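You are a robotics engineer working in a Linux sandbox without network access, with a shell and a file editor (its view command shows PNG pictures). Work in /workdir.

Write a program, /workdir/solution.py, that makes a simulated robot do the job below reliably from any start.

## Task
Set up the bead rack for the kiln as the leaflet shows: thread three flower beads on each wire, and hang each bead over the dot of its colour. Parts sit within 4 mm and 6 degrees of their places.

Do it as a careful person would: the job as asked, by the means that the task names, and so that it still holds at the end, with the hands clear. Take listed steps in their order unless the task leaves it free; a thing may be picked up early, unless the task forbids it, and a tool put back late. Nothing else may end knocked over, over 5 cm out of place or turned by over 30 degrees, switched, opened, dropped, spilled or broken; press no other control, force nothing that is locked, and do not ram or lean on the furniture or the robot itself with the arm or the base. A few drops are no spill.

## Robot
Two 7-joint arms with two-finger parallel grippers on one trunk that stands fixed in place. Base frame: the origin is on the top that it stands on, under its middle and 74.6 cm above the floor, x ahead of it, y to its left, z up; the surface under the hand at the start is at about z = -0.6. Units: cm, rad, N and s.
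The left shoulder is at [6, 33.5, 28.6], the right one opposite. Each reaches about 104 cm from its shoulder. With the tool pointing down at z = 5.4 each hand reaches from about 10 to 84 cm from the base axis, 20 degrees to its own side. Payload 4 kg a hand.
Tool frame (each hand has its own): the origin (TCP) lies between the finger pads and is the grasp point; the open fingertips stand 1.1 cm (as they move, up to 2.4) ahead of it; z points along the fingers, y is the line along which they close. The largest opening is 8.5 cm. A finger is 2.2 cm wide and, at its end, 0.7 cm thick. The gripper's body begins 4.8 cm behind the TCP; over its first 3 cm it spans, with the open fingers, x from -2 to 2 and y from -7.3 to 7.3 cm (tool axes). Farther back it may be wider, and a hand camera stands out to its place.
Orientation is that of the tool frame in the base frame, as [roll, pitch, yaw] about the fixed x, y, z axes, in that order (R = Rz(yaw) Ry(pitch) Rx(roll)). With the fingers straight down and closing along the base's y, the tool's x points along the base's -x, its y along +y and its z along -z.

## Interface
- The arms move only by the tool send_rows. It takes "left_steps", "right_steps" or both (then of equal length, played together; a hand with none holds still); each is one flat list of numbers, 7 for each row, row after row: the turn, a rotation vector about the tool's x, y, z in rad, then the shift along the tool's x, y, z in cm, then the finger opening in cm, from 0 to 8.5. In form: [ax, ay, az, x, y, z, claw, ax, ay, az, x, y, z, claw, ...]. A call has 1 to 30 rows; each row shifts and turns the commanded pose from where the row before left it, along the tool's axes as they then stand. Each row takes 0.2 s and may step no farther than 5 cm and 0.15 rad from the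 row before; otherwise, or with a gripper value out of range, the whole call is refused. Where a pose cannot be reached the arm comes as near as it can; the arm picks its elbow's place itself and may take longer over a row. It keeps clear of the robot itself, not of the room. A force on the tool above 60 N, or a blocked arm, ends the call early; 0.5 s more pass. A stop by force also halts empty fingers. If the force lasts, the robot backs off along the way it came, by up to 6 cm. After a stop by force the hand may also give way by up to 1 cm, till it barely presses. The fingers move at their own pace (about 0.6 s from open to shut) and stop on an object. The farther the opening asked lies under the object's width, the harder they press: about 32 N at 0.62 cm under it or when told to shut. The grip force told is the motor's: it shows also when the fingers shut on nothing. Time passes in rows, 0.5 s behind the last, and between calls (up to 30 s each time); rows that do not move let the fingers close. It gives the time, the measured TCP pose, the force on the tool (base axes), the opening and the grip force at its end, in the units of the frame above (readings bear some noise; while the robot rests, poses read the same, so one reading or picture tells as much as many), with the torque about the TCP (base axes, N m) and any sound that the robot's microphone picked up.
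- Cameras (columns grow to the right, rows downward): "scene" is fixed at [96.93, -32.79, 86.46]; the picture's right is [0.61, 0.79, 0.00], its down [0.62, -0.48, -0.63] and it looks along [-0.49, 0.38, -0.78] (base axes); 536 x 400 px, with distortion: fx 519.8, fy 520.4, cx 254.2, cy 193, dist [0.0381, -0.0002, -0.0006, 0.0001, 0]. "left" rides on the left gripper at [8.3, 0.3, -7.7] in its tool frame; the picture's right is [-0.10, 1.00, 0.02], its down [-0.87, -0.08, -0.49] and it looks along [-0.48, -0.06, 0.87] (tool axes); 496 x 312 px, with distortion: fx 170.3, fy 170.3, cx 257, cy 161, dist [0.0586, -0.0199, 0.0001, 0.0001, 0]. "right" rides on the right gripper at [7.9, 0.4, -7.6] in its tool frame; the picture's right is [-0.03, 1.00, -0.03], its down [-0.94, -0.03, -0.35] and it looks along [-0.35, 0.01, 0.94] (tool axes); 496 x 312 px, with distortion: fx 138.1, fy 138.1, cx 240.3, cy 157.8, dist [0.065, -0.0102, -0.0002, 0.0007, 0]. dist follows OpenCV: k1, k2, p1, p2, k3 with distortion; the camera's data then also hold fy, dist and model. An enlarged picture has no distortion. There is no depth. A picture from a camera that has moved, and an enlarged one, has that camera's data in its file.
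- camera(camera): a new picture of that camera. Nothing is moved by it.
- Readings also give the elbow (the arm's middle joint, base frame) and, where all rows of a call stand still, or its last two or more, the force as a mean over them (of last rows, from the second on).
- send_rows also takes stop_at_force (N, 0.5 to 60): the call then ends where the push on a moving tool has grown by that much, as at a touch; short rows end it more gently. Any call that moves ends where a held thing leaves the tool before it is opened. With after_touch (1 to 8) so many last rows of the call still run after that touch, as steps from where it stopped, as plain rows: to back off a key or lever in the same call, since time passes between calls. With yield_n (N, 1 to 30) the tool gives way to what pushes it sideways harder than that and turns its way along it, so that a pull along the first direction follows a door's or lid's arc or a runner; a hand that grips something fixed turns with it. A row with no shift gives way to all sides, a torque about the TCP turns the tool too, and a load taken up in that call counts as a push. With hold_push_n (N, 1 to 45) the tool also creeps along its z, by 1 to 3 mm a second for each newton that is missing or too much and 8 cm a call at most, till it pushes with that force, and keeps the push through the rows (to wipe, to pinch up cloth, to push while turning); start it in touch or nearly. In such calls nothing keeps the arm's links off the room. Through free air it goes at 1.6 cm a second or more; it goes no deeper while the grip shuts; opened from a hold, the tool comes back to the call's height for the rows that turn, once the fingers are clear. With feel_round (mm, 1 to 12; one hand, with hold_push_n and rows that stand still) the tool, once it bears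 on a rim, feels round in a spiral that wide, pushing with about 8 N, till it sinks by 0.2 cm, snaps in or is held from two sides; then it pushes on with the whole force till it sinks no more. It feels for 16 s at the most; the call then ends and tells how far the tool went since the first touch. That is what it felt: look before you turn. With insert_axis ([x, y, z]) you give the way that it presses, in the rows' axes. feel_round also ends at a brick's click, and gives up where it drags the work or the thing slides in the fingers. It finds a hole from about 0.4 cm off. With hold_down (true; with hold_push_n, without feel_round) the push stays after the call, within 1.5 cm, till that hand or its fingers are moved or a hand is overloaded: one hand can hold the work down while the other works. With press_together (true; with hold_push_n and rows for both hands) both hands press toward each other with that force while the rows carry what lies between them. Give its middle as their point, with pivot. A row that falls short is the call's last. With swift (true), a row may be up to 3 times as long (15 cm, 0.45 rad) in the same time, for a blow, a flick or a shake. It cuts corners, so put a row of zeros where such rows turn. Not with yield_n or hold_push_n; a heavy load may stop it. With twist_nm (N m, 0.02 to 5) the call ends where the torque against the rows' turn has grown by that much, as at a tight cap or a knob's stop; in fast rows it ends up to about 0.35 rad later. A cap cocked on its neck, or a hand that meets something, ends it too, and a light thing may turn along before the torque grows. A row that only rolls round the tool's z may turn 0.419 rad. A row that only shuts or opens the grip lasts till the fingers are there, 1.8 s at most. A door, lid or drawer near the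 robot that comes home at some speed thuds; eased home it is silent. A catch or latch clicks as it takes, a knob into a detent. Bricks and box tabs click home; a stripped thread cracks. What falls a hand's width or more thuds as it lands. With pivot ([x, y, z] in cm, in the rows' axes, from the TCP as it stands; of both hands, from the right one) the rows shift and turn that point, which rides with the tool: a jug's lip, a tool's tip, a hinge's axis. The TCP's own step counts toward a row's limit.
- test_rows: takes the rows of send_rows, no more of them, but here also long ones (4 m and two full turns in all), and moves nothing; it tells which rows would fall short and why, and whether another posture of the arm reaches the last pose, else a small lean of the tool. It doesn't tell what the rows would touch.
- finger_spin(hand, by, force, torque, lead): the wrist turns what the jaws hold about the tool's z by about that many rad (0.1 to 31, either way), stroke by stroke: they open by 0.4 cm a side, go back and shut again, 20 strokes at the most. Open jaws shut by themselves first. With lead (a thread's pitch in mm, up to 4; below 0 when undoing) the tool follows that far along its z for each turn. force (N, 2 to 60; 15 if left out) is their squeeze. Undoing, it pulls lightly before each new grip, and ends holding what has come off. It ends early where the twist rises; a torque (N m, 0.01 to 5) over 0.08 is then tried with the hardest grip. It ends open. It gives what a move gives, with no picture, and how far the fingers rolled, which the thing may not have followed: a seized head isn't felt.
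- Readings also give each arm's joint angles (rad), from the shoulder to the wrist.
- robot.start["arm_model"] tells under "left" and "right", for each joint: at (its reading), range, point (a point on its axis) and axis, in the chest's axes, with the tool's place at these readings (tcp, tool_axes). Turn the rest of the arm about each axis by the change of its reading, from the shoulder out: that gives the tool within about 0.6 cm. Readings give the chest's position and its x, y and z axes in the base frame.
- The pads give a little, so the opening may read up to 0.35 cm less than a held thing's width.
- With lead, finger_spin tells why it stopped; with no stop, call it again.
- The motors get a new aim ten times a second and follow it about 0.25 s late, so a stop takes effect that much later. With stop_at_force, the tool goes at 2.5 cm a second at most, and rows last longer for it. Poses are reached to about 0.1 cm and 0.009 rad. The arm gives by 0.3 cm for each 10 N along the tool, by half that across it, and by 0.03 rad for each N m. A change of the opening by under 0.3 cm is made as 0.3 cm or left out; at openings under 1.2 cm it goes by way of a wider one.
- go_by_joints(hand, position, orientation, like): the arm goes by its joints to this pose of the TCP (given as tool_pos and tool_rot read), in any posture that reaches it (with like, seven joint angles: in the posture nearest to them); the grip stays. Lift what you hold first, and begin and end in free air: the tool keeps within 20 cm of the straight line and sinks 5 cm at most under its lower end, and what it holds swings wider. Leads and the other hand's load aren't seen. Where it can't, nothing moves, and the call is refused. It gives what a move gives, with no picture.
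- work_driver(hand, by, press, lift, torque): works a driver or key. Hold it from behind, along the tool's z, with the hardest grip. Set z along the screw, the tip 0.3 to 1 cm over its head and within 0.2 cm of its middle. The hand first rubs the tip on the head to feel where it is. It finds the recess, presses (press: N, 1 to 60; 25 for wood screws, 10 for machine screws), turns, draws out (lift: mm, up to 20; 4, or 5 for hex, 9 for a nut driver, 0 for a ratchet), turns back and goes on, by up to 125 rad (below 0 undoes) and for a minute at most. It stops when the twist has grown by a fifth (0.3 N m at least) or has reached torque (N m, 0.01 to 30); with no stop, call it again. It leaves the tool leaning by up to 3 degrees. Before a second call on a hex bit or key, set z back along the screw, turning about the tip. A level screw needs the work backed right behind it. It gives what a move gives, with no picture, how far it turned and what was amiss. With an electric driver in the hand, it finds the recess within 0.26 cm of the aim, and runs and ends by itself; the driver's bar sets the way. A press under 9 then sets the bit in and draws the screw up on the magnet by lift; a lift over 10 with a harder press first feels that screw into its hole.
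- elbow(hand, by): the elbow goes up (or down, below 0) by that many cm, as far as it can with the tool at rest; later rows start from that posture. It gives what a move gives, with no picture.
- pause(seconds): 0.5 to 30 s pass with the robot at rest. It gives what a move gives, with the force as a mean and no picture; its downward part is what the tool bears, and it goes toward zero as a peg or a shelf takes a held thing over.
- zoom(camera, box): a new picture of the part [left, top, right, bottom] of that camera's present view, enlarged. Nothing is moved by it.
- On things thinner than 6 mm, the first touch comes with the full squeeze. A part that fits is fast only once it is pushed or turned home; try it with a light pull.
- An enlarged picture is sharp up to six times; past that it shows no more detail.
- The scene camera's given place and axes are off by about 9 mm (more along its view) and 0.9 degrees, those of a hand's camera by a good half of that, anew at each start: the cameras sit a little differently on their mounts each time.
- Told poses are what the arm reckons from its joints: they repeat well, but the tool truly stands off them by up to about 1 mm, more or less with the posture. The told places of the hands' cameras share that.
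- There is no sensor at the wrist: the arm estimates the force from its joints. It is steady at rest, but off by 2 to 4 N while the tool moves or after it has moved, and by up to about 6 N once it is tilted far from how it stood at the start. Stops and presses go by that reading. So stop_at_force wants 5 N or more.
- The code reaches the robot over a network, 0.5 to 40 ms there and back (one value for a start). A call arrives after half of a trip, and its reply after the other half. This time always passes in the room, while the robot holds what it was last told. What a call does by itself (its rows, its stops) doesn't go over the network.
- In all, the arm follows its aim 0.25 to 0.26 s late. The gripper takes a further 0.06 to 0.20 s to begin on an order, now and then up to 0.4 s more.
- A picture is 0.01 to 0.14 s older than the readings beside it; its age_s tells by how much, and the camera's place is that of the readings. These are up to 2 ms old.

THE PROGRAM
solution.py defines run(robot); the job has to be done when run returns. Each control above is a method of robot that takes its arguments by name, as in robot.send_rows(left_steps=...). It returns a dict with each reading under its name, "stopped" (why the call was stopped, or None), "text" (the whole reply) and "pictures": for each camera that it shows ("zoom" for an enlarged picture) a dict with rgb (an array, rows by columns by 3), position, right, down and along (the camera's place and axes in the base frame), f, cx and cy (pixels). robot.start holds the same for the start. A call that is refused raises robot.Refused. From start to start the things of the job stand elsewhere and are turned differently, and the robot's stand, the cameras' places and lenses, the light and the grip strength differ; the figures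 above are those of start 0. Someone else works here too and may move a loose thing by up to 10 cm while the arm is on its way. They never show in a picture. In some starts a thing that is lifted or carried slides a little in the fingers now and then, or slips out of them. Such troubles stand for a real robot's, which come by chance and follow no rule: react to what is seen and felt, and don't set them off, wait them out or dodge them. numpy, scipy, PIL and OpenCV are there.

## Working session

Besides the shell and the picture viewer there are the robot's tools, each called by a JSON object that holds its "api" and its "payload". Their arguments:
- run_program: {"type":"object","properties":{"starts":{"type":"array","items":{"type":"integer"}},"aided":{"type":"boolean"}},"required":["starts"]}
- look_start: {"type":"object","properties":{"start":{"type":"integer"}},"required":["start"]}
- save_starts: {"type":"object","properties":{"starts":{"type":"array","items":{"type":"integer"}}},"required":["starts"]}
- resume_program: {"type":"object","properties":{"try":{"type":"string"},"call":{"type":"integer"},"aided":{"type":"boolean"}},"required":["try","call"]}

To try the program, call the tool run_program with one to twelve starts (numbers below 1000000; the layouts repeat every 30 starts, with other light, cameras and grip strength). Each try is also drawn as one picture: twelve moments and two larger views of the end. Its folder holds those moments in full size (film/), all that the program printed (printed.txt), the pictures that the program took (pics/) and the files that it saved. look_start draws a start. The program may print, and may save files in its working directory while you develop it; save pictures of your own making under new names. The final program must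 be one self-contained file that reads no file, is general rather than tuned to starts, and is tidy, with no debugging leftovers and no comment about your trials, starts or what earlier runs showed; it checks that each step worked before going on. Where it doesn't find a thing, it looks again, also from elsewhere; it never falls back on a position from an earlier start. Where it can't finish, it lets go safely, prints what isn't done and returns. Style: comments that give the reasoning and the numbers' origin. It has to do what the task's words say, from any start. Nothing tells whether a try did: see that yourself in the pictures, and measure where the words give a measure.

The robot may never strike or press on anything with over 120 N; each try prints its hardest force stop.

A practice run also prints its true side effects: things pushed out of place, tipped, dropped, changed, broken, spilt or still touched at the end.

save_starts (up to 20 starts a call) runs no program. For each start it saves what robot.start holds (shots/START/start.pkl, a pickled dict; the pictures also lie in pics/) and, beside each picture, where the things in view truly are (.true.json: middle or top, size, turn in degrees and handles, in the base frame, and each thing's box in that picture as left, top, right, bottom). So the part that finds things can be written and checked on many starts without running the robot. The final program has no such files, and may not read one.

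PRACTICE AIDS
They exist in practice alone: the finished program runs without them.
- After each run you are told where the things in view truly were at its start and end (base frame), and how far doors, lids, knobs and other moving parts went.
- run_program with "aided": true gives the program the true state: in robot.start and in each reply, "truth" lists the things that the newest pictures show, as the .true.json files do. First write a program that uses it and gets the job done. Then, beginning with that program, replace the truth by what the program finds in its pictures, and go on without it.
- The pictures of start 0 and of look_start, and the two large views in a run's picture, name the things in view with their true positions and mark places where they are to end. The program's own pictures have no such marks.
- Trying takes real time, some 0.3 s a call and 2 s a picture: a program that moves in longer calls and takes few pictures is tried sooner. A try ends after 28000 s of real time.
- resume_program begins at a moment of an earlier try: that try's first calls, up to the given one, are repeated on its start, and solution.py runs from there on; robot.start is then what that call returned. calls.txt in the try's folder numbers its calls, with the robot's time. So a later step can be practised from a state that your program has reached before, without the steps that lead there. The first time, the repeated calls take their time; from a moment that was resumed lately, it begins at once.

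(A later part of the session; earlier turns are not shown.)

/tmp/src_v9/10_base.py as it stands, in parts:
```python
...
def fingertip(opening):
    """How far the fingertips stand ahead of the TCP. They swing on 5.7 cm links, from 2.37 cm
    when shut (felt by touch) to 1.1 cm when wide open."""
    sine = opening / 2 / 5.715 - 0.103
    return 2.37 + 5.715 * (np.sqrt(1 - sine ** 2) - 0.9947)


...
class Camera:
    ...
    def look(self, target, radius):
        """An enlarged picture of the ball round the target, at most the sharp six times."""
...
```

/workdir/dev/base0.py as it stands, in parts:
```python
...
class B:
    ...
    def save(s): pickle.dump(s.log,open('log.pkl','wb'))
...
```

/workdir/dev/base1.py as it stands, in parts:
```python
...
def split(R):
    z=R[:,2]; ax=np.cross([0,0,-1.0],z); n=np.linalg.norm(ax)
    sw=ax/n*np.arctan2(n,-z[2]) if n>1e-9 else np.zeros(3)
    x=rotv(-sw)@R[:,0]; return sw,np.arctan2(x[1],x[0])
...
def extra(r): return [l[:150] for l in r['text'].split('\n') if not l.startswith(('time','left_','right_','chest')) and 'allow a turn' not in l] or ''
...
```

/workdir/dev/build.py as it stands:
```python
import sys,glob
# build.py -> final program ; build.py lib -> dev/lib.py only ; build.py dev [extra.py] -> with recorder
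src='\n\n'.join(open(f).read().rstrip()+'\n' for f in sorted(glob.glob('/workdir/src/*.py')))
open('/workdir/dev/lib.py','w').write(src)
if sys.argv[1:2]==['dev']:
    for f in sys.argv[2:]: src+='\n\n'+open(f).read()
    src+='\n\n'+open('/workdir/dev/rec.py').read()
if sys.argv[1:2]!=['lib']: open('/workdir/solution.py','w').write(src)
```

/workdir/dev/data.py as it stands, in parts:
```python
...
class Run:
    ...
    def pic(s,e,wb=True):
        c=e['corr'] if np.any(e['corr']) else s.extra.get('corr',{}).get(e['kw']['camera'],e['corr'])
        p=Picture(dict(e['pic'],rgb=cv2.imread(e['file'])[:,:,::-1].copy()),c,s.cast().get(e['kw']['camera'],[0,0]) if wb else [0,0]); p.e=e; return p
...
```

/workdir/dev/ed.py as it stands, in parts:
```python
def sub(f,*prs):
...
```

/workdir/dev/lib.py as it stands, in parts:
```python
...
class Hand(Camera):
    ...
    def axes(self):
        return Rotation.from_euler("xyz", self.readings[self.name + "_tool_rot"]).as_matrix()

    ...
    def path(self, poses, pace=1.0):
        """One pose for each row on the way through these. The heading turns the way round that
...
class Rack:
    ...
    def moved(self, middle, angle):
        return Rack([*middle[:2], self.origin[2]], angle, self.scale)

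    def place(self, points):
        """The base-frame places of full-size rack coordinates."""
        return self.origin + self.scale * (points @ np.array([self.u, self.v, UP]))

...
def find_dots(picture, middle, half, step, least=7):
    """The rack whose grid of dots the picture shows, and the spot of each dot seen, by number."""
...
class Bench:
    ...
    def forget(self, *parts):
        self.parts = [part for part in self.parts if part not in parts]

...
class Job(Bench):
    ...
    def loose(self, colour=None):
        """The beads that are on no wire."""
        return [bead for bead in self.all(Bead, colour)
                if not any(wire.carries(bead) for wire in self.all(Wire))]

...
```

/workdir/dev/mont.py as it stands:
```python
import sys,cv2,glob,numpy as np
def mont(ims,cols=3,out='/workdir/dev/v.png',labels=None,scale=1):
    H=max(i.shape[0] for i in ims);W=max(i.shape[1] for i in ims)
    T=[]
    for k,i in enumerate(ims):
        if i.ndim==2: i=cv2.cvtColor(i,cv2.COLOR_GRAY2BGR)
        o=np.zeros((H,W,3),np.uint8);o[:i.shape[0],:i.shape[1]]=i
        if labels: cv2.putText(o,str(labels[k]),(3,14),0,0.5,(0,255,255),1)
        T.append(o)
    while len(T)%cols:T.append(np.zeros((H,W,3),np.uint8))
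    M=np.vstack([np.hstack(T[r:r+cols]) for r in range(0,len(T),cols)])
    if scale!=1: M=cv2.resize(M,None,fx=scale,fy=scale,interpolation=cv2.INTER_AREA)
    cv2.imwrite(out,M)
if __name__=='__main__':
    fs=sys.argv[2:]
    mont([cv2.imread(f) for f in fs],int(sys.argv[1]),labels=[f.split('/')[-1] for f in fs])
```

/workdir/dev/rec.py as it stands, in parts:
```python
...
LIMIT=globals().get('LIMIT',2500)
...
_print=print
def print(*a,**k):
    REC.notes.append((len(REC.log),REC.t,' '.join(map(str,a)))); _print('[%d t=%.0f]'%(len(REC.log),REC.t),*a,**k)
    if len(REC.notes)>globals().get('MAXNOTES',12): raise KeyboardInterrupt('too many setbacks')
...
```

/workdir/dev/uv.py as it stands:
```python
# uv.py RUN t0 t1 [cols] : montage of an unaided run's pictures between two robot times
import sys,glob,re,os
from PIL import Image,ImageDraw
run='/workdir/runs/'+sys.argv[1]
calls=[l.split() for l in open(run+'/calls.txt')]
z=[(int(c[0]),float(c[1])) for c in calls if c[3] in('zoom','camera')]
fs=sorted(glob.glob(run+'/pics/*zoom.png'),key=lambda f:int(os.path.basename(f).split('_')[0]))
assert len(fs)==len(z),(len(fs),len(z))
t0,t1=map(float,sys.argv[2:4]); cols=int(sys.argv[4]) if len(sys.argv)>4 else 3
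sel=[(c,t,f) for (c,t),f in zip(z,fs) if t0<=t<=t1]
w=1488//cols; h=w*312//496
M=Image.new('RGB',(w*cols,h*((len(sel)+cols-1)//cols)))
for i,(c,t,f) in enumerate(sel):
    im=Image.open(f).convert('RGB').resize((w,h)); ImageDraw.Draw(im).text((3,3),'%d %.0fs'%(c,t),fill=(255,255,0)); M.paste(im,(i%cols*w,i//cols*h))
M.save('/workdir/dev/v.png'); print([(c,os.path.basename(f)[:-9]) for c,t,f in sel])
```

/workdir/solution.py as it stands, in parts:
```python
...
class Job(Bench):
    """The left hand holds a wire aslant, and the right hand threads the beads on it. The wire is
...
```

View /workdir/dev/v.png

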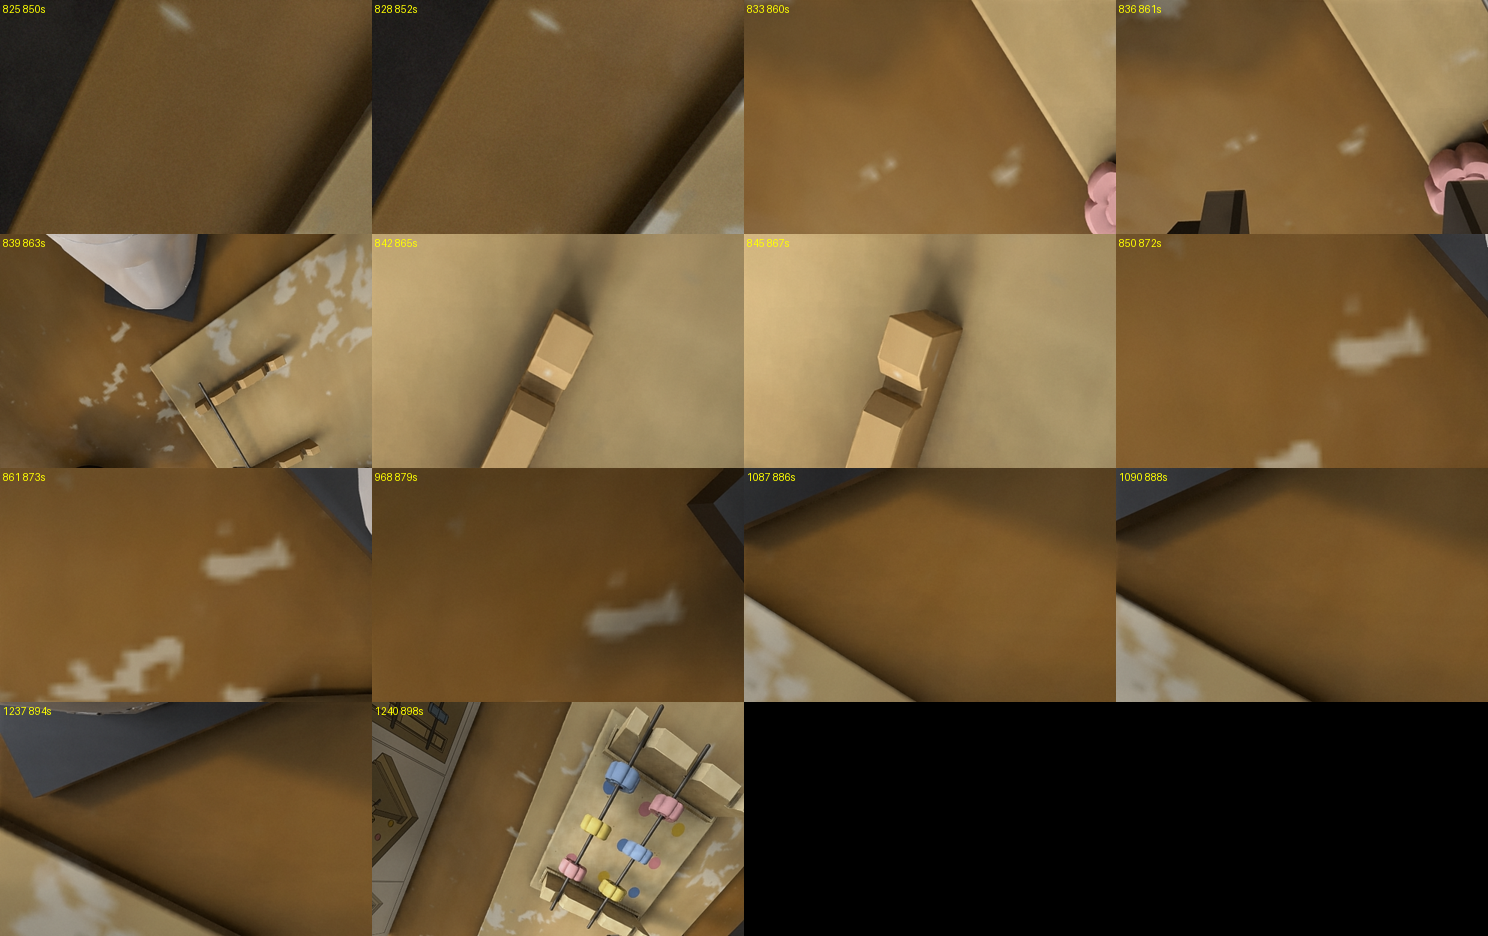

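```bash
cd /workdir && python3 dev/uv.py 042_start226 765 766 2 && cp dev/v.png /tmp/a.png && python3 dev/uv.py 042_start226 955 962 2 && python3 -c "
from PIL import Image
a=Image.open('/tmp/a.png'); b=Image.open('dev/v.png'); b.paste(a.crop((0,0,744,468)),(744,468)); b.save('dev/v.png')" && sed -n 25,75p solution.py && grep -n "def hand_boxes" -A28 solution.py
```

```text
[(732, '783')]
[(1319, '1374'), (1322, '1377'), (1325, '1380')]
# --- The kit, in cm at full size. All its parts share one scale (0.92 to 1), which is read off
# --- the spacing of the dots. Sizes are measured in rectified close-ups. Rack axes: u runs along
# --- the wires to the robot's left, v away from the robot, heights count from the board's top.
DOT_PITCH = np.array([4.6, 5.0])
DOT_RADIUS = 0.75
FOOT_HALF = np.array([10.5, 8.5])
FOOT_TOP = 1.6
RIM_HALF, RIM_TOP = np.array([1.4, 7.7]), 2.6       # the rims round the two slots
SLOT_U = 8.0
BOARD_MIDDLE = np.array([0.0, 2.5])
BOARD_HALF = np.array([42.0, 15.0])
BOARD_THICK = 1.2
PLATE_LONG, PLATE_HIGH, PLATE_THICK = 14.0, 6.6, 1.4
NOTCH_MOUTH, NOTCH_THROAT, NOTCH_DEEP = 1.6, 0.55, 1.2
WIRE_LONG, WIRE_RADIUS = 20.0, 0.19
WIRE_HUNG = FOOT_TOP + PLATE_HIGH - NOTCH_DEEP + WIRE_RADIUS
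REST_MIDDLE = np.array([27.0, -4.0])    # the two notched bars on the board that offer the wires
REST_BAR_U, REST_PITCH, REST_TOP, WIRE_RESTING = 7.2, 4.0, 2.6, 1.75
REST_BAR_HALF = np.array([0.6, 6.0])
BEAD_RADIUS, BEAD_VALLEY, BEAD_THICK = 1.45, 1.12, 1.4      # six petals: tips and valleys
BEAD_MOUTH, BEAD_BORE = 0.54, 0.4       # radii
BEAD_SAG = BEAD_BORE - WIRE_RADIUS      # a hanging bead's middle lies this far under the wire's
COLOURS = ("blue", "pink", "yellow")
BENCH_END = 68.0        # in u: from 5 cm beyond this there may be a wall
# The leaflet, 42 cm wide, stands somewhere between robot and board and leans back.
LEAFLET_FRONT, LEAFLET_SPAN, LEAFLET_HIGH, LEAFLET_LEAN = -13.3, 36.0, 27.5, 0.53

# --- The robot.
ROW_SHIFT, ROW_TURN, ROWS_A_CALL = 4.5, 0.145, 30   # just inside the limits of send_rows
CLEAR_HEIGHT = 11.0     # above the board: whatever travels passes 2.5 cm over the finished rack
TOUCH_N = 7         # safely above the 2 to 4 N that the force reading errs by in motion
GRIP_ROOM = 0.6     # the gap round the fingers that is ample; a sixth of it will do at a pinch
# The bench may end at a wall 62 cm aside. The arm is 5 cm thick, and the elbow's place less sure.
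ELBOW_ROOM, WRIST_ROOM = 51, 55.5
UP = np.array([0.0, 0.0, 1.0])
LEVEL = np.eye(3)[:2]


class Setback(Exception):
    """A step did not work; the job looks at things afresh and tries again."""


class NoWay(Setback):
    """A move was not begun, for want of reach or room."""


def unit(vector):
    return vector / np.maximum(np.linalg.norm(vector, axis=-1, keepdims=True), 1e-12)


def wrap(angle, period=2 * np.pi):
235:def hand_boxes(opening, closing):
236-    """The hand as boxes in tool axes (low and high corner), with what the fingers sweep as they
237-    shut from one opening to the other. Sizes are from the data sheet and from side views."""
238-    tip, inner, outer = fingertip(closing), closing / 2, opening / 2
239-    finger = np.array([[[-1.1, inner, tip - 0.6], [1.1, outer + 0.7, tip]],
240-                       [[-1.1, inner, tip - 4.0], [1.1, outer + 1.45, tip - 0.6]],
241-                       [[-1.6, 0, -4.8], [1.6, outer + 3.4, tip - 4.0]]])       # knuckle
242-    mirrored = np.sort(finger * [1, -1, 1], axis=1)
243-    body = [[[-2, -7.3, -8.1], [2, 7.3, -4.8]],         # linkage
244-            [[-5.6, -4.8, -30], [9.9, 4.8, -8.0]]]      # wrist with the cameras
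245-    return np.vstack([finger, mirrored, body])
246-
247-
248-class Hand(Camera):
249-    """One arm with its gripper and camera. Both hands share the dict of newest readings."""
250-
251-    def __init__(self, robot, name, readings):
252-        super().__init__(robot, name)
253-        self.readings = readings
254-        self.asked = min(self.opening, 8.5)
255-        self.load, self.load_width = [], 0.0    # the held part and those on it, in tool axes
256-        eye, axes = told_pose(self.lens)
257-        self.mount = (eye - self.pos) @ self.axes, self.axes.T @ axes
258-        self.model = {key: np.array(value) for key, value in robot.start["arm_model"][name].items()}
259-        tcp, _, points, joint_axes = self.links(self.joints)
260-        self.shoulder = np.r_[points[0, :2], points[1, 2]]
261-        self.length = np.linalg.norm(tcp - points[5])
262-        self.roll_sense = -np.sign(joint_axes[6] @ self.axes[:, 2])
263-        self.side = np.sign(self.shoulder[1])
```

View /workdir/dev/v.png

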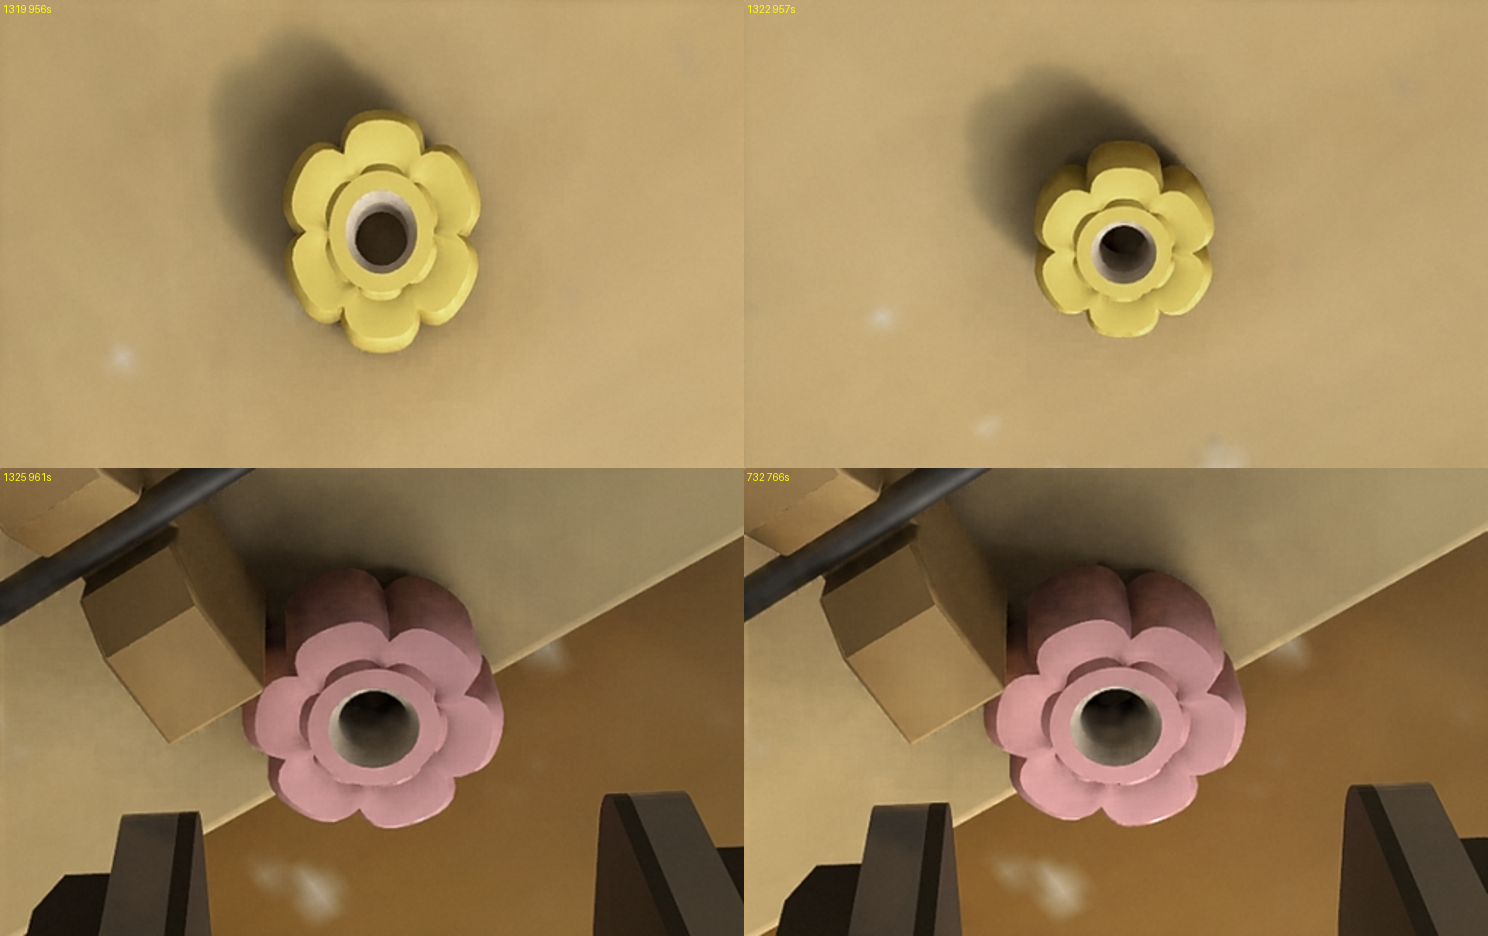

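```bash
cd /workdir && cat dev/opt.py && cat > /tmp/opt226.py <<'EOF'
MAXNOTES=2; LIMIT=900
_sv=Job.survey
def _survey(s):
    _sv(s); _print('rack',s.rack.origin,s.rack.angle,s.rack.scale,'board',s.board.origin,s.board.angle)
Job.survey=_survey
EOF
python3 dev/build.py dev /tmp/opt226.py; grep -n "def find_dots" -A48 src/20_foot.py; grep -n "^def block" -A8 src/10_base.py; python3 dev/uv.py 042_start226 0 12 3
```

```text
MAXNOTES=4; LIMIT=1300
97:def find_dots(picture, middle, half, step, least=7):
98-    """The rack whose grid of dots the picture shows, and the spot of each dot seen, by number."""
99-    spots = round_spots(picture, middle, half, step)
100-    seen = spots[:, 0] + 1j * spots[:, 1]       # as complex numbers, a product scales and turns
101-    pattern = Rack(np.zeros(3), 0, 1).dots() @ [1, 1j, 0]
102-    best = None
103-    for first, second in zip(*np.nonzero(np.abs(np.abs(seen[:, None] - seen) - 4.5) < 0.7)):
104-        for anchor in pattern[[0, 1, 3, 4, 6, 7]]:
105-            factor = (seen[second] - seen[first]) / DOT_PITCH[0]
106-            gaps = np.abs((seen[first] + (pattern - anchor) * factor)[:, None] - seen)
107-            dots = np.flatnonzero(gaps.min(1) < 1.0)
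108-            if len(dots) < least or factor.imag < 0:
109-                continue
110-            matches = gaps.argmin(1)[dots]
111-            terms = np.column_stack([pattern[dots], np.ones(len(dots))])
112-            fit = np.linalg.lstsq(terms, seen[matches], rcond=None)[0]
113-            # The two pitches differ, so the grid fits worse when turned by a right angle.
114-            merit = len(dots) - 10 * np.abs(terms @ fit - seen[matches]).mean()
115-            if best is None or merit > best[0]:
116-                best = merit, fit, dict(zip(dots, spots[matches]))
117-    if best is None:
118-        return None, {}
119-    _, (factor, centre), found = best
120-    origin = [centre.real, centre.imag, middle[2] - FOOT_TOP * abs(factor)]
121-    return Rack(origin, np.angle(factor), abs(factor)), found
122-
123-
124-def adjust(rack, sightings, heights):
125-    """Fits the rack and each camera's correction to the dots as seen in several pictures.
126-
127-    sightings: for each camera a list of (picture, spots by dot). heights: the foot's top as each
128-    hand felt it. An arm may be off by 1 mm, so each gets that much play in where it sees the foot.
129-    """
130-    sightings = {camera: [seen for seen in own if seen[1]] for camera, own in sightings.items()}
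131-    cameras = list(sightings)
132-    top = np.mean(list(heights.values()))
133-
134-    def rack_of(values):
135-        return Rack([*values[:2], top - FOOT_TOP * values[3]], *values[2:4])
136-
137-    def misfit(values):
138-        dots, terms = rack_of(values).dots(), []
139-        for camera, own in zip(cameras, values[4:].reshape(-1, 8)):
140-            shifted = dots + [*own[6:], heights.get(camera, top) - top]
141-            for picture, spots in sightings[camera]:
142-                seen = np.array(list(spots.values()))[:, 2:4]
143-                miss = picture.correct(own[:6]).project(shifted[list(spots)]) - seen
144-                terms.append(miss.ravel() / picture.focal / 0.0015)     # good to 1.5 mrad
145-            terms.append(own / [0.7, 0.7, 0.7, 0.012, 0.012, 0.012, 0.05, 0.05])    # as specified
114:def block(*spans, step=0.5):
115-    """Points that fill a box, given by its (low, high) or its one value along each axis."""
116-    lines = [np.linspace(np.min(span), np.max(span), int(np.ceil(np.ptp(span) / step)) + 1)
117-             for span in spans]
118-    return np.stack(np.meshgrid(*lines), axis=-1).reshape(-1, len(spans))
119-
120-
121-def circle(count):
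122-    """Unit vectors round the x axis."""
[(1, '001'), (2, '002'), (7, '009')]
```

View /workdir/dev/v.png

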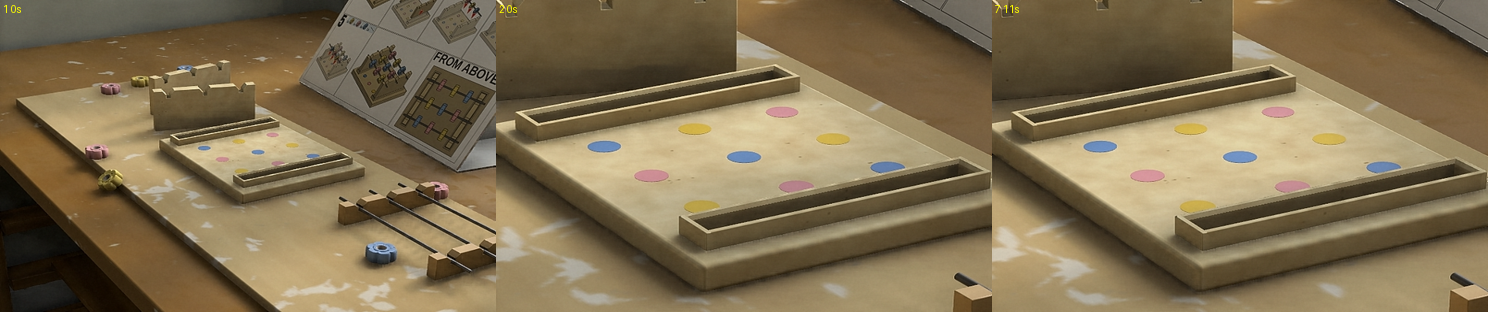

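{"api": "run_program", "payload": {"starts": [226], "aided": true}}

```text
start 226: the program ran to its end; ended at 901 s after 1260 calls; force stops 0; side effects: none; picture: runs/043_start226/film.png
truly, at the start (base frame, cm): notched end plate middle [53.3, -10.9, 3.4], turned -63.0 degrees; notched end plate middle [57.4, -19.1, 3.4], turned -36.0 degrees; bead wire middle [20.1, 14.8, 1.9], turned -47.0 degrees; flower bead middle [63.1, 3.4, 0.9], turned 23.0 degrees; flower bead middle [67.8, -27.5, 0.9], turned -33.0 degrees; flower bead middle [61.0, -33.6, 0.9], turned 86.0 degrees; bead wire middle [22.9, 17.4, 1.9], turned -47.0 degrees; flower bead middle [27.7, 42.9, 0.4], turned -39.0 degrees; flower bead middle [27.2, 23.4, 0.9], turned 18.0 degrees; flower bead middle [22.9, 6.8, 0.9], turned -57.0 degrees; bead wire middle [25.8, 20.1, 1.9], turned -47.0 degrees; flower bead middle [63.8, -38.6, -0.3], turned -143.0 degrees; flower bead middle [70.9, -22.7, 0.9], turned 63.0 degrees; flower bead middle [58.6, 11.0, 0.4], turned -107.0 degrees; bead rack foot middle [43.6, 1.0, 1.5], turned 133.0 degrees; bead rack board middle [45.3, 2.7, 0.9], turned 133.0 degrees
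truly, at the end (base frame, cm): notched end plate middle [38.3, 6.6, 4.9], turned -47.0 degrees; notched end plate middle [48.8, -4.7, 4.9], turned -47.0 degrees; bead wire middle [20.1, 14.8, 1.9], turned -47.0 degrees; flower bead middle [40.4, 4.2, 6.9], turned 44.0 degrees; flower bead middle [40.0, -2.3, 6.9], turned 43.0 degrees; flower bead middle [36.9, 0.9, 6.9], turned -137.0 degrees; bead wire middle [43.5, 1.0, 7.1], turned -47.0 degrees; flower bead middle [63.6, -6.5, 0.9], turned -130.0 degrees; flower bead middle [27.2, 23.4, 0.9], turned 18.0 degrees; flower bead middle [22.9, 6.8, 0.9], turned -57.0 degrees; bead wire middle [40.0, -2.4, 7.1], turned -47.0 degrees; flower bead middle [43.5, 1.0, 6.9], turned -137.0 degrees; flower bead middle [43.0, -5.6, 6.9], turned 43.0 degrees; flower bead middle [46.5, -2.3, 6.9], turned -137.0 degrees; bead rack leaflet middle [25.1, -25.6, 12.3], turned 126.0 degrees
rack [43.62097237  1.00403097  0.23191716] 2.3236602277411924 0.9676183663214891 board [45.07448503 -1.45846858  0.23191716] 2.342488606659171
[1119 t=792] Setback: the fingers met something beside a bead.
dev time limit
real 1042 s cpu 65 s
```

```bash
cd /workdir && cat > /tmp/t4.py <<'EOF'
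import glob,pickle,sys,numpy as np
np.set_printoptions(precision=2,suppress=True,linewidth=200)
sys.path.insert(0,'/workdir/dev')
n=0
for f in sorted(glob.glob('/workdir/runs/0[234]*/log.pkl')):
    try: P=pickle.load(open(f,'rb'))
    except Exception: continue
    X=P['extra']; S=[e['state'] for e in P['log'] if 'state' in e]
    if not S or 'board' not in X: continue
    n+=1
    d=np.array(X['board'][0])-np.array(S[0]['rack'][0]); c=X['corr']['scene']
    if np.linalg.norm(d)>0.3 or not np.any(c): print(f.split('/')[3],d,'corr',c)
print(n)
EOF
python3 /tmp/t4.py; sed -n 62,96p src/20_foot.py; sed -n 145,156p src/20_foot.py; cat dev/data.py | head -40
```

```text
020_start65 [ 0.42 -1.27  0.  ] corr [ 0. -0. -0.  0. -0. -0.]
043_start226 [ 1.45 -2.46  0.  ] corr [ 0. -0.  0. -0. -0. -0.]
83
        if stuff == "steel":    # dark and without colour; yellowness is the grainier measure
            return -1.5 * tones[..., 0] - 6 * np.hypot(tones[..., 1], 0.4 * tones[..., 2])
        # A bench can have a bead's very hue, but it is darker. Black has a lightness of 2.
        return 1.5 * (tones[..., 0] - 2) * self.coloured(tones, stuff)


def round_spots(picture, middle, half, step):
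    """The dot-sized round spots on the level plane through the middle, each as a row of
    four pairs: x and y, its pixel, its hue counted from that of the wood round it, and that."""
    grid = sheet(middle, level(0), level(np.pi / 2), half, half, step)
    hue = blur(picture.sample(picture.tones, grid)[..., 1:].copy(), 0.04 / step + 0.5)
    # A median over 4 cm is the wood's hue, as a dot covers a tenth of that square.
    width = int(2 / step) * 2 + 1
    levels = np.clip(hue * 70 + 90, 0, 255).astype(np.uint8)
    wood = np.dstack([cv2.medianBlur(levels[..., i].copy(), width) for i in (0, 1)])
    wood = (wood - np.float32(89.5)) / 70
    hues, contrast = np.dstack([hue - wood, wood]), np.linalg.norm(hue - wood, axis=2)
    peak = cv2.dilate(blur(contrast, 0.15 / step), np.ones((width // 3, width // 3)))
    # The palest dot, the pink one, stands out by 0.4; its edge is where half of that is left.
    mask = (contrast > peak / 2) & (peak > 0.17) & picture.shows(grid)
    count, labels, stats, _ = cv2.connectedComponentsWithStats(mask.astype(np.uint8))
    spots = []
    for label in range(1, count):
        if not 0.5 < stats[label, 4] * step ** 2 / (np.pi * DOT_RADIUS ** 2) < 1.5:
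            continue
        inside = labels == label
        points = grid[inside]
        narrow, wide = np.sqrt(np.linalg.eigvalsh(np.cov(points[:, :2].T)))
        filled = len(points) * step ** 2 / (4 * np.pi * narrow * wide + 1e-9)
        if narrow > (0.9 - step) * wide and filled > 0.96 and picture.shows(points, 3).all():
            place = points.mean(0)
            spots.append([*place[:2], *picture.project(place), *np.median(hues[inside], axis=0)])
    return np.reshape(spots, (-1, 8))


            terms.append(own / [0.7, 0.7, 0.7, 0.012, 0.012, 0.012, 0.05, 0.05])    # as specified
        return np.concatenate(terms)

    start = np.r_[rack.origin[:2], rack.angle, rack.scale, np.zeros(8 * len(cameras))]
    values = least_squares(misfit, start, loss="soft_l1", x_scale="jac").x
    if np.percentile(np.abs(misfit(values)), 95) > 5:
        raise Setback("the foot did not stay in one place")
    for camera, own in zip(cameras, values[4:].reshape(-1, 8)):
        camera.correction = own[:6]
    return rack_of(values)


import sys,pickle,glob,json,os,numpy as np,cv2
sys.path.insert(0,'/workdir/dev')
from lib import *
from mont import mont
class Run:
    def __init__(s,name):
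        s.name=name; d=s.dir='/workdir/runs/'+name; P=pickle.load(open(d+'/log.pkl','rb')); s.start=P['start']; s.log=P['log']; s.extra=P['extra'] or {}
        s.rack=Rack(*s.extra['rack']) if 'rack' in s.extra else None
        fs=sorted(glob.glob(d+'/pics/*_zoom.png'),key=lambda f:int(os.path.basename(f).split('_')[0])); s.z=[e for e in s.log if e['call']=='zoom']
        for i,e in enumerate(s.log): e['i']=i+1
        for e,f in zip(s.z[::-1],fs[::-1]): e['file']=f
    def cast(s):
        if not hasattr(s,'_c'):
            f='/tmp/wb_'+s.name
            if 'cast' in s.extra: s._c=s.extra['cast']; s.pal=Palette.__new__(Palette); s.pal.__dict__=s.extra['pal']; return s._c
            if not os.path.exists(f):
                S={}
                for e in s.z:
                    if 'sight_dots' in e['stack'] or 'find_foot' in e['stack']: S.setdefault(e['kw']['camera'],[]).append(find_dots(s.pic(e,False),s.rack.top,12,0.05)[1])
                pickle.dump(S,open(f,'wb'))
            S=pickle.load(open(f,'rb')); s.pal=Palette(np.array([np.median([x[d][4:6] for v in S.values() for x in v if d in x],0) for d in range(9)]))
            s._c={c:np.median([p[6:] for x in v for p in x.values()],0)+s.pal.grey for c,v in S.items() if any(v)}
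        return s._c
    def pic(s,e,wb=True):
        c=e['corr'] if np.any(e['corr']) else s.extra.get('corr',{}).get(e['kw']['camera'],e['corr'])
        p=Picture(dict(e['pic'],rgb=cv2.imread(e['file'])[:,:,::-1].copy()),c,s.cast().get(e['kw']['camera'],[0,0]) if wb else [0,0]); p.e=e; return p
    def tagged(s,tag): return [s.pic(e) for e in s.z if (e['tag']==tag if isinstance(e['tag'],str) else tag in e['tag']['name'])]
def runs(pat='01[01]_*'):
    return [r for r in (Run(os.path.basename(d)) for d in sorted(glob.glob('/workdir/runs/'+pat))) if r.rack]
def bgr(p): return p.rgb[:,:,::-1].copy()

def palette(r):
    f=r.dir+'/pal.pkl'
    if not os.path.exists('/tmp/pal_'+r.name):
        top=r.rack.at(0,0,FOOT_TOP); H={}
        for p in r.tagged('cal')[:12]:
            for k,s in find_dots(p,top,12,0.05,5)[1].items(): H.setdefault(k,[]).append(s[4:])
        pickle.dump(np.array([np.median(H[k],0) for k in range(9)]),open('/tmp/pal_'+r.name,'wb'))
    return Palette(pickle.load(open('/tmp/pal_'+r.name,'rb')))
def facing(p,X,half=2.2,step=0.042):
```

```bash
cd /workdir && cat > /tmp/t5.py <<'EOF'
import sys; sys.path.insert(0,'/workdir/dev')
from data import *
np.set_printoptions(precision=2,suppress=True,linewidth=200)
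seen=set()
for d in sorted(glob.glob('/workdir/runs/0[234]*/log.pkl')):
    name=d.split('/')[3]; st=int(name.split('start')[1])
    if st in seen: continue
    try: r=Run(name)
    except Exception: continue
    es=[e for e in r.z if 'sight_dots' in e['stack'] and e['kw']['camera']=='scene']
    if not es or not r.rack: continue
    seen.add(st)
    p=r.pic(es[-1],False); out=[]
    for step in (0.05,0.1,0.15,0.2):
        rk,f=find_dots(p,r.rack.top,12,step); out.append((len(f), None if rk is None else round(float(np.linalg.norm((rk.origin-r.rack.origin)[:2])),2)))
    if out[0][0]<9 or out[2][0]<9 or out[2][1]>0.15: print(name,st%30,out,np.abs(r.extra['corr']['scene']).max())
print(len(seen))
EOF
python3 /tmp/t5.py
```

```text
020_start65 5 [(0, None), (0, None), (0, None), (0, None)] 6.611381394659503e-18
022_start92 2 [(0, None), (0, None), (0, None), (0, None)] 0.41145854625064504
032_start122 2 [(0, None), (0, None), (0, None), (0, None)] 0.4467139947002911
034_start165 15 [(7, 0.01), (0, None), (8, 0.01), (8, 0.01)] 0.5405814084451885
040_start124 4 [(9, 0.2), (9, 0.2), (9, 0.2), (9, 0.2)] 0.22047745143992192
043_start226 16 [(0, None), (0, None), (9, 2.82), (8, 2.82)] 1.9913287930247868e-17
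60
```

```bash
cd /workdir && cat > /tmp/e.py <<'EOF'
import sys; sys.path.insert(0,'dev')
from ed import sub
sub('20',
'''    cameras = list(sightings)
''',
'''    cameras = [camera for camera, own in sightings.items() if own]
''')
sub('40',
'''        self.duds = []          # what looked like a part from afar, and was none
''',
'''        self.duds = []          # what looked like a part from afar, and was none
        self.bumps = []         # where something unknown stopped the fingers, since the last grip
''',
'''                          self.rack.place(np.vstack(foot)),
''',
'''                          self.rack.place(np.vstack(foot)), *self.bumps,
''',
'''        picture = camera.look(self.rack.top, 8.5)
        return picture, find_dots(picture, self.rack.top, 12, 0.05)[1]
''',
'''        picture = camera.look(self.rack.top, 8.5)
        _, spots = find_dots(picture, self.rack.top, 12, 0.05)
        if camera is self.scene and not spots:
            # Seen from so far aside, a rim may clip some dots, which a coarser search forgives.
            _, spots = find_dots(picture, self.rack.top, 12, 0.15)
        return picture, spots

    def elsewhere(self, rack, camera):
        """Whether a camera has seen the rack farther from its noted place than that camera errs
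        by. Unless it has been calibrated, the scene camera errs by up to 3 cm."""
        allowed = 1.2 if camera.correction.any() else 4
        return rack and np.linalg.norm(rack.origin - self.rack.origin) > allowed
''',
'''        if before and np.linalg.norm(before.origin - self.rack.origin) > 1.2:
''',
'''        if self.elsewhere(before, camera):
''',
'''            # Unless it has been calibrated, the scene camera errs by up to 3 cm.
            if rack and (np.linalg.norm(rack.origin - self.rack.origin)
                         > (1.2 if camera.correction.any() else 4)):
''',
'''            if self.elsewhere(rack, camera):
''')
sub('50',
'''            self.forget(*self.loose())      # most likely it is a bead that has strayed unnoticed
''',
'''            tips = [[0, side * (hand.opening + 0.7) / 2, fingertip(width)] for side in (1, -1)]
            self.bumps.append(hand.pos + tips @ hand.axes.T)    # so the next grip is another one
''',
'''        hand.load_width, self.suspects = hand.opening, []
''',
'''        hand.load_width, self.suspects, self.bumps = hand.opening, [], []
''')
EOF
python3 /tmp/e.py && awk 'length>100{print FILENAME": "FNR}' src/*.py; grep -n "correction" src/10_base.py | head; cat > dev/inj4.py <<'EOF'
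MAXNOTES=12; LIMIT=1500
_sv=Job.survey; _fw=Job.find_wires
def _survey(s):
    _sv(s); _print('board off %.2f'%np.linalg.norm(s.rack.origin-s.board.origin),'scene corr',np.round(s.scene.correction,3))
Job.survey=_survey
# the rest's bars are left out of the model, so that fingers run into them
REST_TOP=0.0
EOF
python3 dev/build.py lib && python3 dev/fake.py 0 2 5 7 16 22 | cut -c1-140; python3 dev/build.py dev dev/inj4.py
```

```text
151:    def __init__(self, data, correction, cast):
159:        self.correct(correction)
161:    def correct(self, correction):
162:        self.eye, self.axes = corrected(*self.told, correction)
190:def corrected(eye, axes, correction):
192:    return eye + axes @ correction[:3], axes @ turn(correction[3:])
212:        self.correction = np.zeros(6)
220:        eye, axes = corrected(*self.told(), self.correction)
232:        return Picture(reply["pictures"]["zoom"], self.correction, self.cast)
0 t=556 cpu=17 near=4.5 OK 
2 t=626 cpu=16 near=2.8 OK 
5 t=595 cpu=13 near=2.7 OK 
7 t=709 cpu=19 near=2.6 OK 
16 t=620 cpu=14 near=1.9 OK 
22 t=523 cpu=12 near=0.3 OK 
```

{"api": "run_program", "payload": {"starts": [226,65,120,232], "aided": true}}

```text
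start 226: the program ran to its end; ended at 787 s after 748 calls; force stops 0; side effects: none; picture: runs/044_start226/film.png
truly, at the start (base frame, cm): notched end plate middle [53.3, -10.9, 3.4], turned -63.0 degrees; notched end plate middle [57.4, -19.1, 3.4], turned -36.0 degrees; bead wire middle [20.1, 14.8, 1.9], turned -47.0 degrees; flower bead middle [63.1, 3.4, 0.9], turned 23.0 degrees; flower bead middle [67.8, -27.5, 0.9], turned -33.0 degrees; flower bead middle [61.0, -33.6, 0.9], turned 86.0 degrees; bead wire middle [22.9, 17.4, 1.9], turned -47.0 degrees; flower bead middle [27.7, 42.9, 0.4], turned -39.0 degrees; flower bead middle [27.2, 23.4, 0.9], turned 18.0 degrees; flower bead middle [22.9, 6.8, 0.9], turned -57.0 degrees; bead wire middle [25.8, 20.1, 1.9], turned -47.0 degrees; flower bead middle [63.8, -38.6, -0.3], turned -143.0 degrees; flower bead middle [70.9, -22.7, 0.9], turned 63.0 degrees; flower bead middle [58.6, 11.0, 0.4], turned -107.0 degrees; bead rack foot middle [43.6, 1.0, 1.5], turned 133.0 degrees; bead rack board middle [45.3, 2.7, 0.9], turned 133.0 degrees
truly, at the end (base frame, cm): notched end plate middle [38.2, 6.7, 4.9], turned -47.0 degrees; notched end plate middle [48.9, -4.6, 4.9], turned -47.0 degrees; bead wire middle [47.1, 4.3, 7.1], turned -46.0 degrees; flower bead middle [40.5, 4.2, 6.9], turned -137.0 degrees; flower bead middle [40.1, -2.3, 6.9], turned 44.0 degrees; flower bead middle [37.0, 1.0, 6.9], turned 44.0 degrees; bead wire middle [43.6, 0.9, 7.1], turned -47.0 degrees; flower bead middle [44.1, 7.5, 6.9], turned -137.0 degrees; flower bead middle [50.2, 1.1, 6.9], turned 43.0 degrees; flower bead middle [47.2, 4.3, 6.9], turned -137.0 degrees; bead wire middle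 [40.1, -2.2, 7.1], turned -46.0 degrees; flower bead middle [43.7, 0.9, 6.9], turned -137.0 degrees; flower bead middle [43.2, -5.4, 6.9], turned 44.0 degrees; flower bead middle [46.6, -2.2, 6.9], turned -137.0 degrees; bead rack leaflet middle [25.1, -25.6, 12.3], turned 126.0 degrees
board off 0.00 scene corr [ 0.513  0.272 -0.116 -0.007  0.003  0.008]
[747 t=787] The rack is set up.
real 1035 s cpu 42 s

start 65: the program ran to its end; ended at 719 s after 692 calls; force stops 0; side effects: none; picture: runs/044_start65/film.png
truly, at the start (base frame, cm): notched end plate middle [51.9, -20.1, 3.4], turned 109.0 degrees; notched end plate middle [55.2, -22.4, 3.4], turned 118.0 degrees; bead wire middle [21.4, 9.0, 2.0], turned -46.0 degrees; flower bead middle [77.4, -21.4, 1.0], turned 176.0 degrees; flower bead middle [28.7, 29.1, 1.0], turned -74.0 degrees; flower bead middle [72.8, -17.1, 1.0], turned -131.0 degrees; bead wire middle [24.1, 11.6, 2.0], turned -46.0 degrees; flower bead middle [67.5, -10.5, 1.0], turned 104.0 degrees; flower bead middle [26.2, 10.1, 1.0], turned -86.0 degrees; flower bead middle [51.1, 14.8, -0.2], turned 169.0 degrees; bead wire middle [26.8, 14.2, 2.0], turned -46.0 degrees; flower bead middle [72.9, -38.9, -0.2], turned -2.0 degrees; flower bead middle [54.4, -37.3, -0.2], turned -33.0 degrees; flower bead middle [29.2, -8.6, -0.2], turned 63.0 degrees; bead rack foot middle [44.3, -4.3, 1.5], turned 134.0 degrees; bead rack board middle [46.0, -2.7, 1.0], turned 134.0 degrees
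truly, at the end (base frame, cm): notched end plate middle [39.3, 1.3, 4.9], turned 133.0 degrees; notched end plate middle [49.6, -9.7, 4.9], turned 133.0 degrees; bead wire middle [47.8, -0.9, 7.1], turned -46.0 degrees; flower bead middle [47.8, -0.9, 6.9], turned -136.0 degrees; flower bead middle [44.9, 2.2, 6.9], turned -137.0 degrees; flower bead middle [38.0, -4.2, 6.9], turned 44.0 degrees; bead wire middle [41.1, -7.4, 7.1], turned -47.0 degrees; flower bead middle [47.4, -7.4, 6.9], turned -136.0 degrees; flower bead middle [50.8, -4.1, 6.9], turned -136.0 degrees; flower bead middle [41.4, -1.1, 6.9], turned -136.0 degrees; bead wire middle [44.4, -4.2, 7.1], turned -46.0 degrees; flower bead middle [44.4, -4.3, 6.9], turned 44.0 degrees; flower bead middle [44.0, -10.6, 6.9], turned 43.0 degrees; flower bead middle [41.0, -7.4, 6.9], turned 43.0 degrees; glaze jar middle [21.8, -57.2, 4.1], turned 139.0 degrees; bead rack leaflet middle [18.7, -20.6, 12.4], turned 137.0 degrees
board off 0.00 scene corr [ 0.173  0.207 -0.111 -0.006  0.002 -0.006]
[691 t=719] The rack is set up.
real 897 s cpu 38 s

start 120: the program ran to its end; ended at 707 s after 692 calls; force stops 0; side effects: none; picture: runs/044_start120/film.png
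truly, at the start (base frame, cm): notched end plate middle [45.5, -9.1, 3.5], turned -100.0 degrees; notched end plate middle [46.0, -13.0, 3.5], turned 82.0 degrees; bead wire middle [39.3, 32.9, 2.1], turned -88.0 degrees; flower bead middle [48.8, -19.4, 1.1], turned 166.0 degrees; flower bead middle [35.4, 32.9, 1.1], turned 95.0 degrees; flower bead middle [36.5, 28.8, 1.1], turned -71.0 degrees; bead wire middle [43.0, 33.0, 2.1], turned -88.0 degrees; flower bead middle [57.7, 50.5, 0.0], turned -157.0 degrees; flower bead middle [50.6, -33.5, 0.0], turned 95.0 degrees; flower bead middle [35.7, 17.3, 1.1], turned -165.0 degrees; bead wire middle [46.7, 33.2, 2.1], turned -88.0 degrees; flower bead middle [58.0, -16.7, 1.1], turned -149.0 degrees; flower bead middle [35.3, -34.2, 0.0], turned 39.0 degrees; flower bead middle [62.8, 5.4, 1.1], turned 177.0 degrees; bead rack foot middle [47.5, 8.2, 1.7], turned 92.0 degrees; bead rack board middle [49.8, 8.3, 1.1], turned 92.0 degrees
truly, at the end (base frame, cm): notched end plate middle [47.3, 15.7, 5.0], turned -88.0 degrees; notched end plate middle [47.8, 0.8, 5.0], turned 92.0 degrees; bead wire middle [52.2, 8.2, 7.1], turned -88.0 degrees; flower bead middle [43.1, 3.7, 6.9], turned -178.0 degrees; flower bead middle [47.7, 3.8, 6.9], turned 2.0 degrees; flower bead middle [52.4, 4.0, 6.9], turned -178.0 degrees; bead wire middle [47.5, 8.1, 7.1], turned -88.0 degrees; flower bead middle [52.0, 12.6, 6.9], turned -178.0 degrees; flower bead middle [47.5, 8.0, 6.9], turned 2.0 degrees; flower bead middle [52.1, 8.2, 6.9], turned -178.0 degrees; bead wire middle [42.9, 8.0, 7.1], turned -88.0 degrees; flower bead middle [42.7, 12.2, 6.9], turned -177.0 degrees; flower bead middle [47.4, 12.4, 6.9],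 turned 2.0 degrees; flower bead middle [43.0, 8.0, 6.9], turned -178.0 degrees; brush pot middle [20.7, -48.1, 4.4], turned 8.0 degrees; glaze jar middle [25.1, 59.4, 4.3], turned 88.0 degrees
board off 0.00 scene corr [-0.207 -0.438  0.331  0.009 -0.007 -0.006]
[75 t=78] Setback: a part slipped out of the right hand.
[691 t=707] The rack is set up.
real 857 s cpu 46 s

start 232: the program ran to its end; ended at 691 s after 685 calls; force stops 0; side effects: none; picture: runs/044_start232/film.png
truly, at the start (base frame, cm): notched end plate middle [46.0, -16.3, 3.4], turned -112.0 degrees; notched end plate middle [43.5, -22.6, 3.4], turned -117.0 degrees; bead wire middle [39.2, 23.8, 2.0], turned -88.0 degrees; flower bead middle [37.7, -39.9, 0.9], turned 140.0 degrees; flower bead middle [35.3, 29.0, 0.9], turned -120.0 degrees; flower bead middle [36.5, -7.3, 0.9], turned -49.0 degrees; bead wire middle [42.9, 24.0, 2.0], turned -88.0 degrees; flower bead middle [64.1, -35.8, 0.9], turned 29.0 degrees; flower bead middle [49.8, -37.9, 0.9], turned -108.0 degrees; flower bead middle [65.4, 16.9, 0.4], turned -86.0 degrees; bead wire middle [46.7, 24.1, 2.0], turned -88.0 degrees; flower bead middle [67.4, -24.6, -0.2], turned 47.0 degrees; flower bead middle [57.2, 32.8, 0.9], turned 131.0 degrees; flower bead middle [33.7, 13.7, -0.2], turned 30.0 degrees; bead rack foot middle [47.7, -1.4, 1.5], turned 92.0 degrees; bead rack board middle [50.1, -1.3, 0.9], turned 92.0 degrees
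truly, at the end (base frame, cm): notched end plate middle [47.4, 6.1, 4.9], turned -87.0 degrees; notched end plate middle [48.0, -9.0, 4.9], turned -88.0 degrees; bead wire middle [52.4, -1.3, 7.1], turned -88.0 degrees; flower bead middle [43.1, -6.0, 6.9], turned 3.0 degrees; flower bead middle [52.1, 3.1, 6.9], turned -178.0 degrees; flower bead middle [42.7, 2.8, 6.9], turned 3.0 degrees; bead wire middle [47.7, -1.5, 7.1], turned -88.0 degrees; flower bead middle [42.9, -1.5, 6.9], turned 3.0 degrees; flower bead middle [52.5, -5.7, 6.9], turned -178.0 degrees; flower bead middle [47.5, 2.8, 6.9], turned -178.0 degrees; bead wire middle [42.9, -1.6, 7.1], turned -87.0 degrees; flower bead middle [47.6, -1.5, 6.9], turned 2.0 degrees; flower bead middle [52.3, -1.3, 6.9], turned -178.0 degrees; flower bead middle [47.8, -5.9, 6.9], turned 2.0 degrees; brush pot middle [56.0, -59.2, 4.2], turned 121.0 degrees
board off 0.00 scene corr [-0.171  0.139 -1.228  0.    -0.004  0.007]
[548 t=569] Setback: a bead is not where it was.
[684 t=691] The rack is set up.
real 938 s cpu 42 s
```

```bash
cd /workdir && cat > dev/inj4.py <<'EOF'
MAXNOTES=12; LIMIT=1500
_sv=Job.survey
def _survey(s):
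    _sv(s); s.board=s.rack.moved(s.rack.origin-2.8*s.rack.u-0.62*s.rack.v,s.rack.angle+0.019)
Job.survey=_survey
EOF
python3 dev/build.py dev dev/inj4.py
```

```text
(no output)
```

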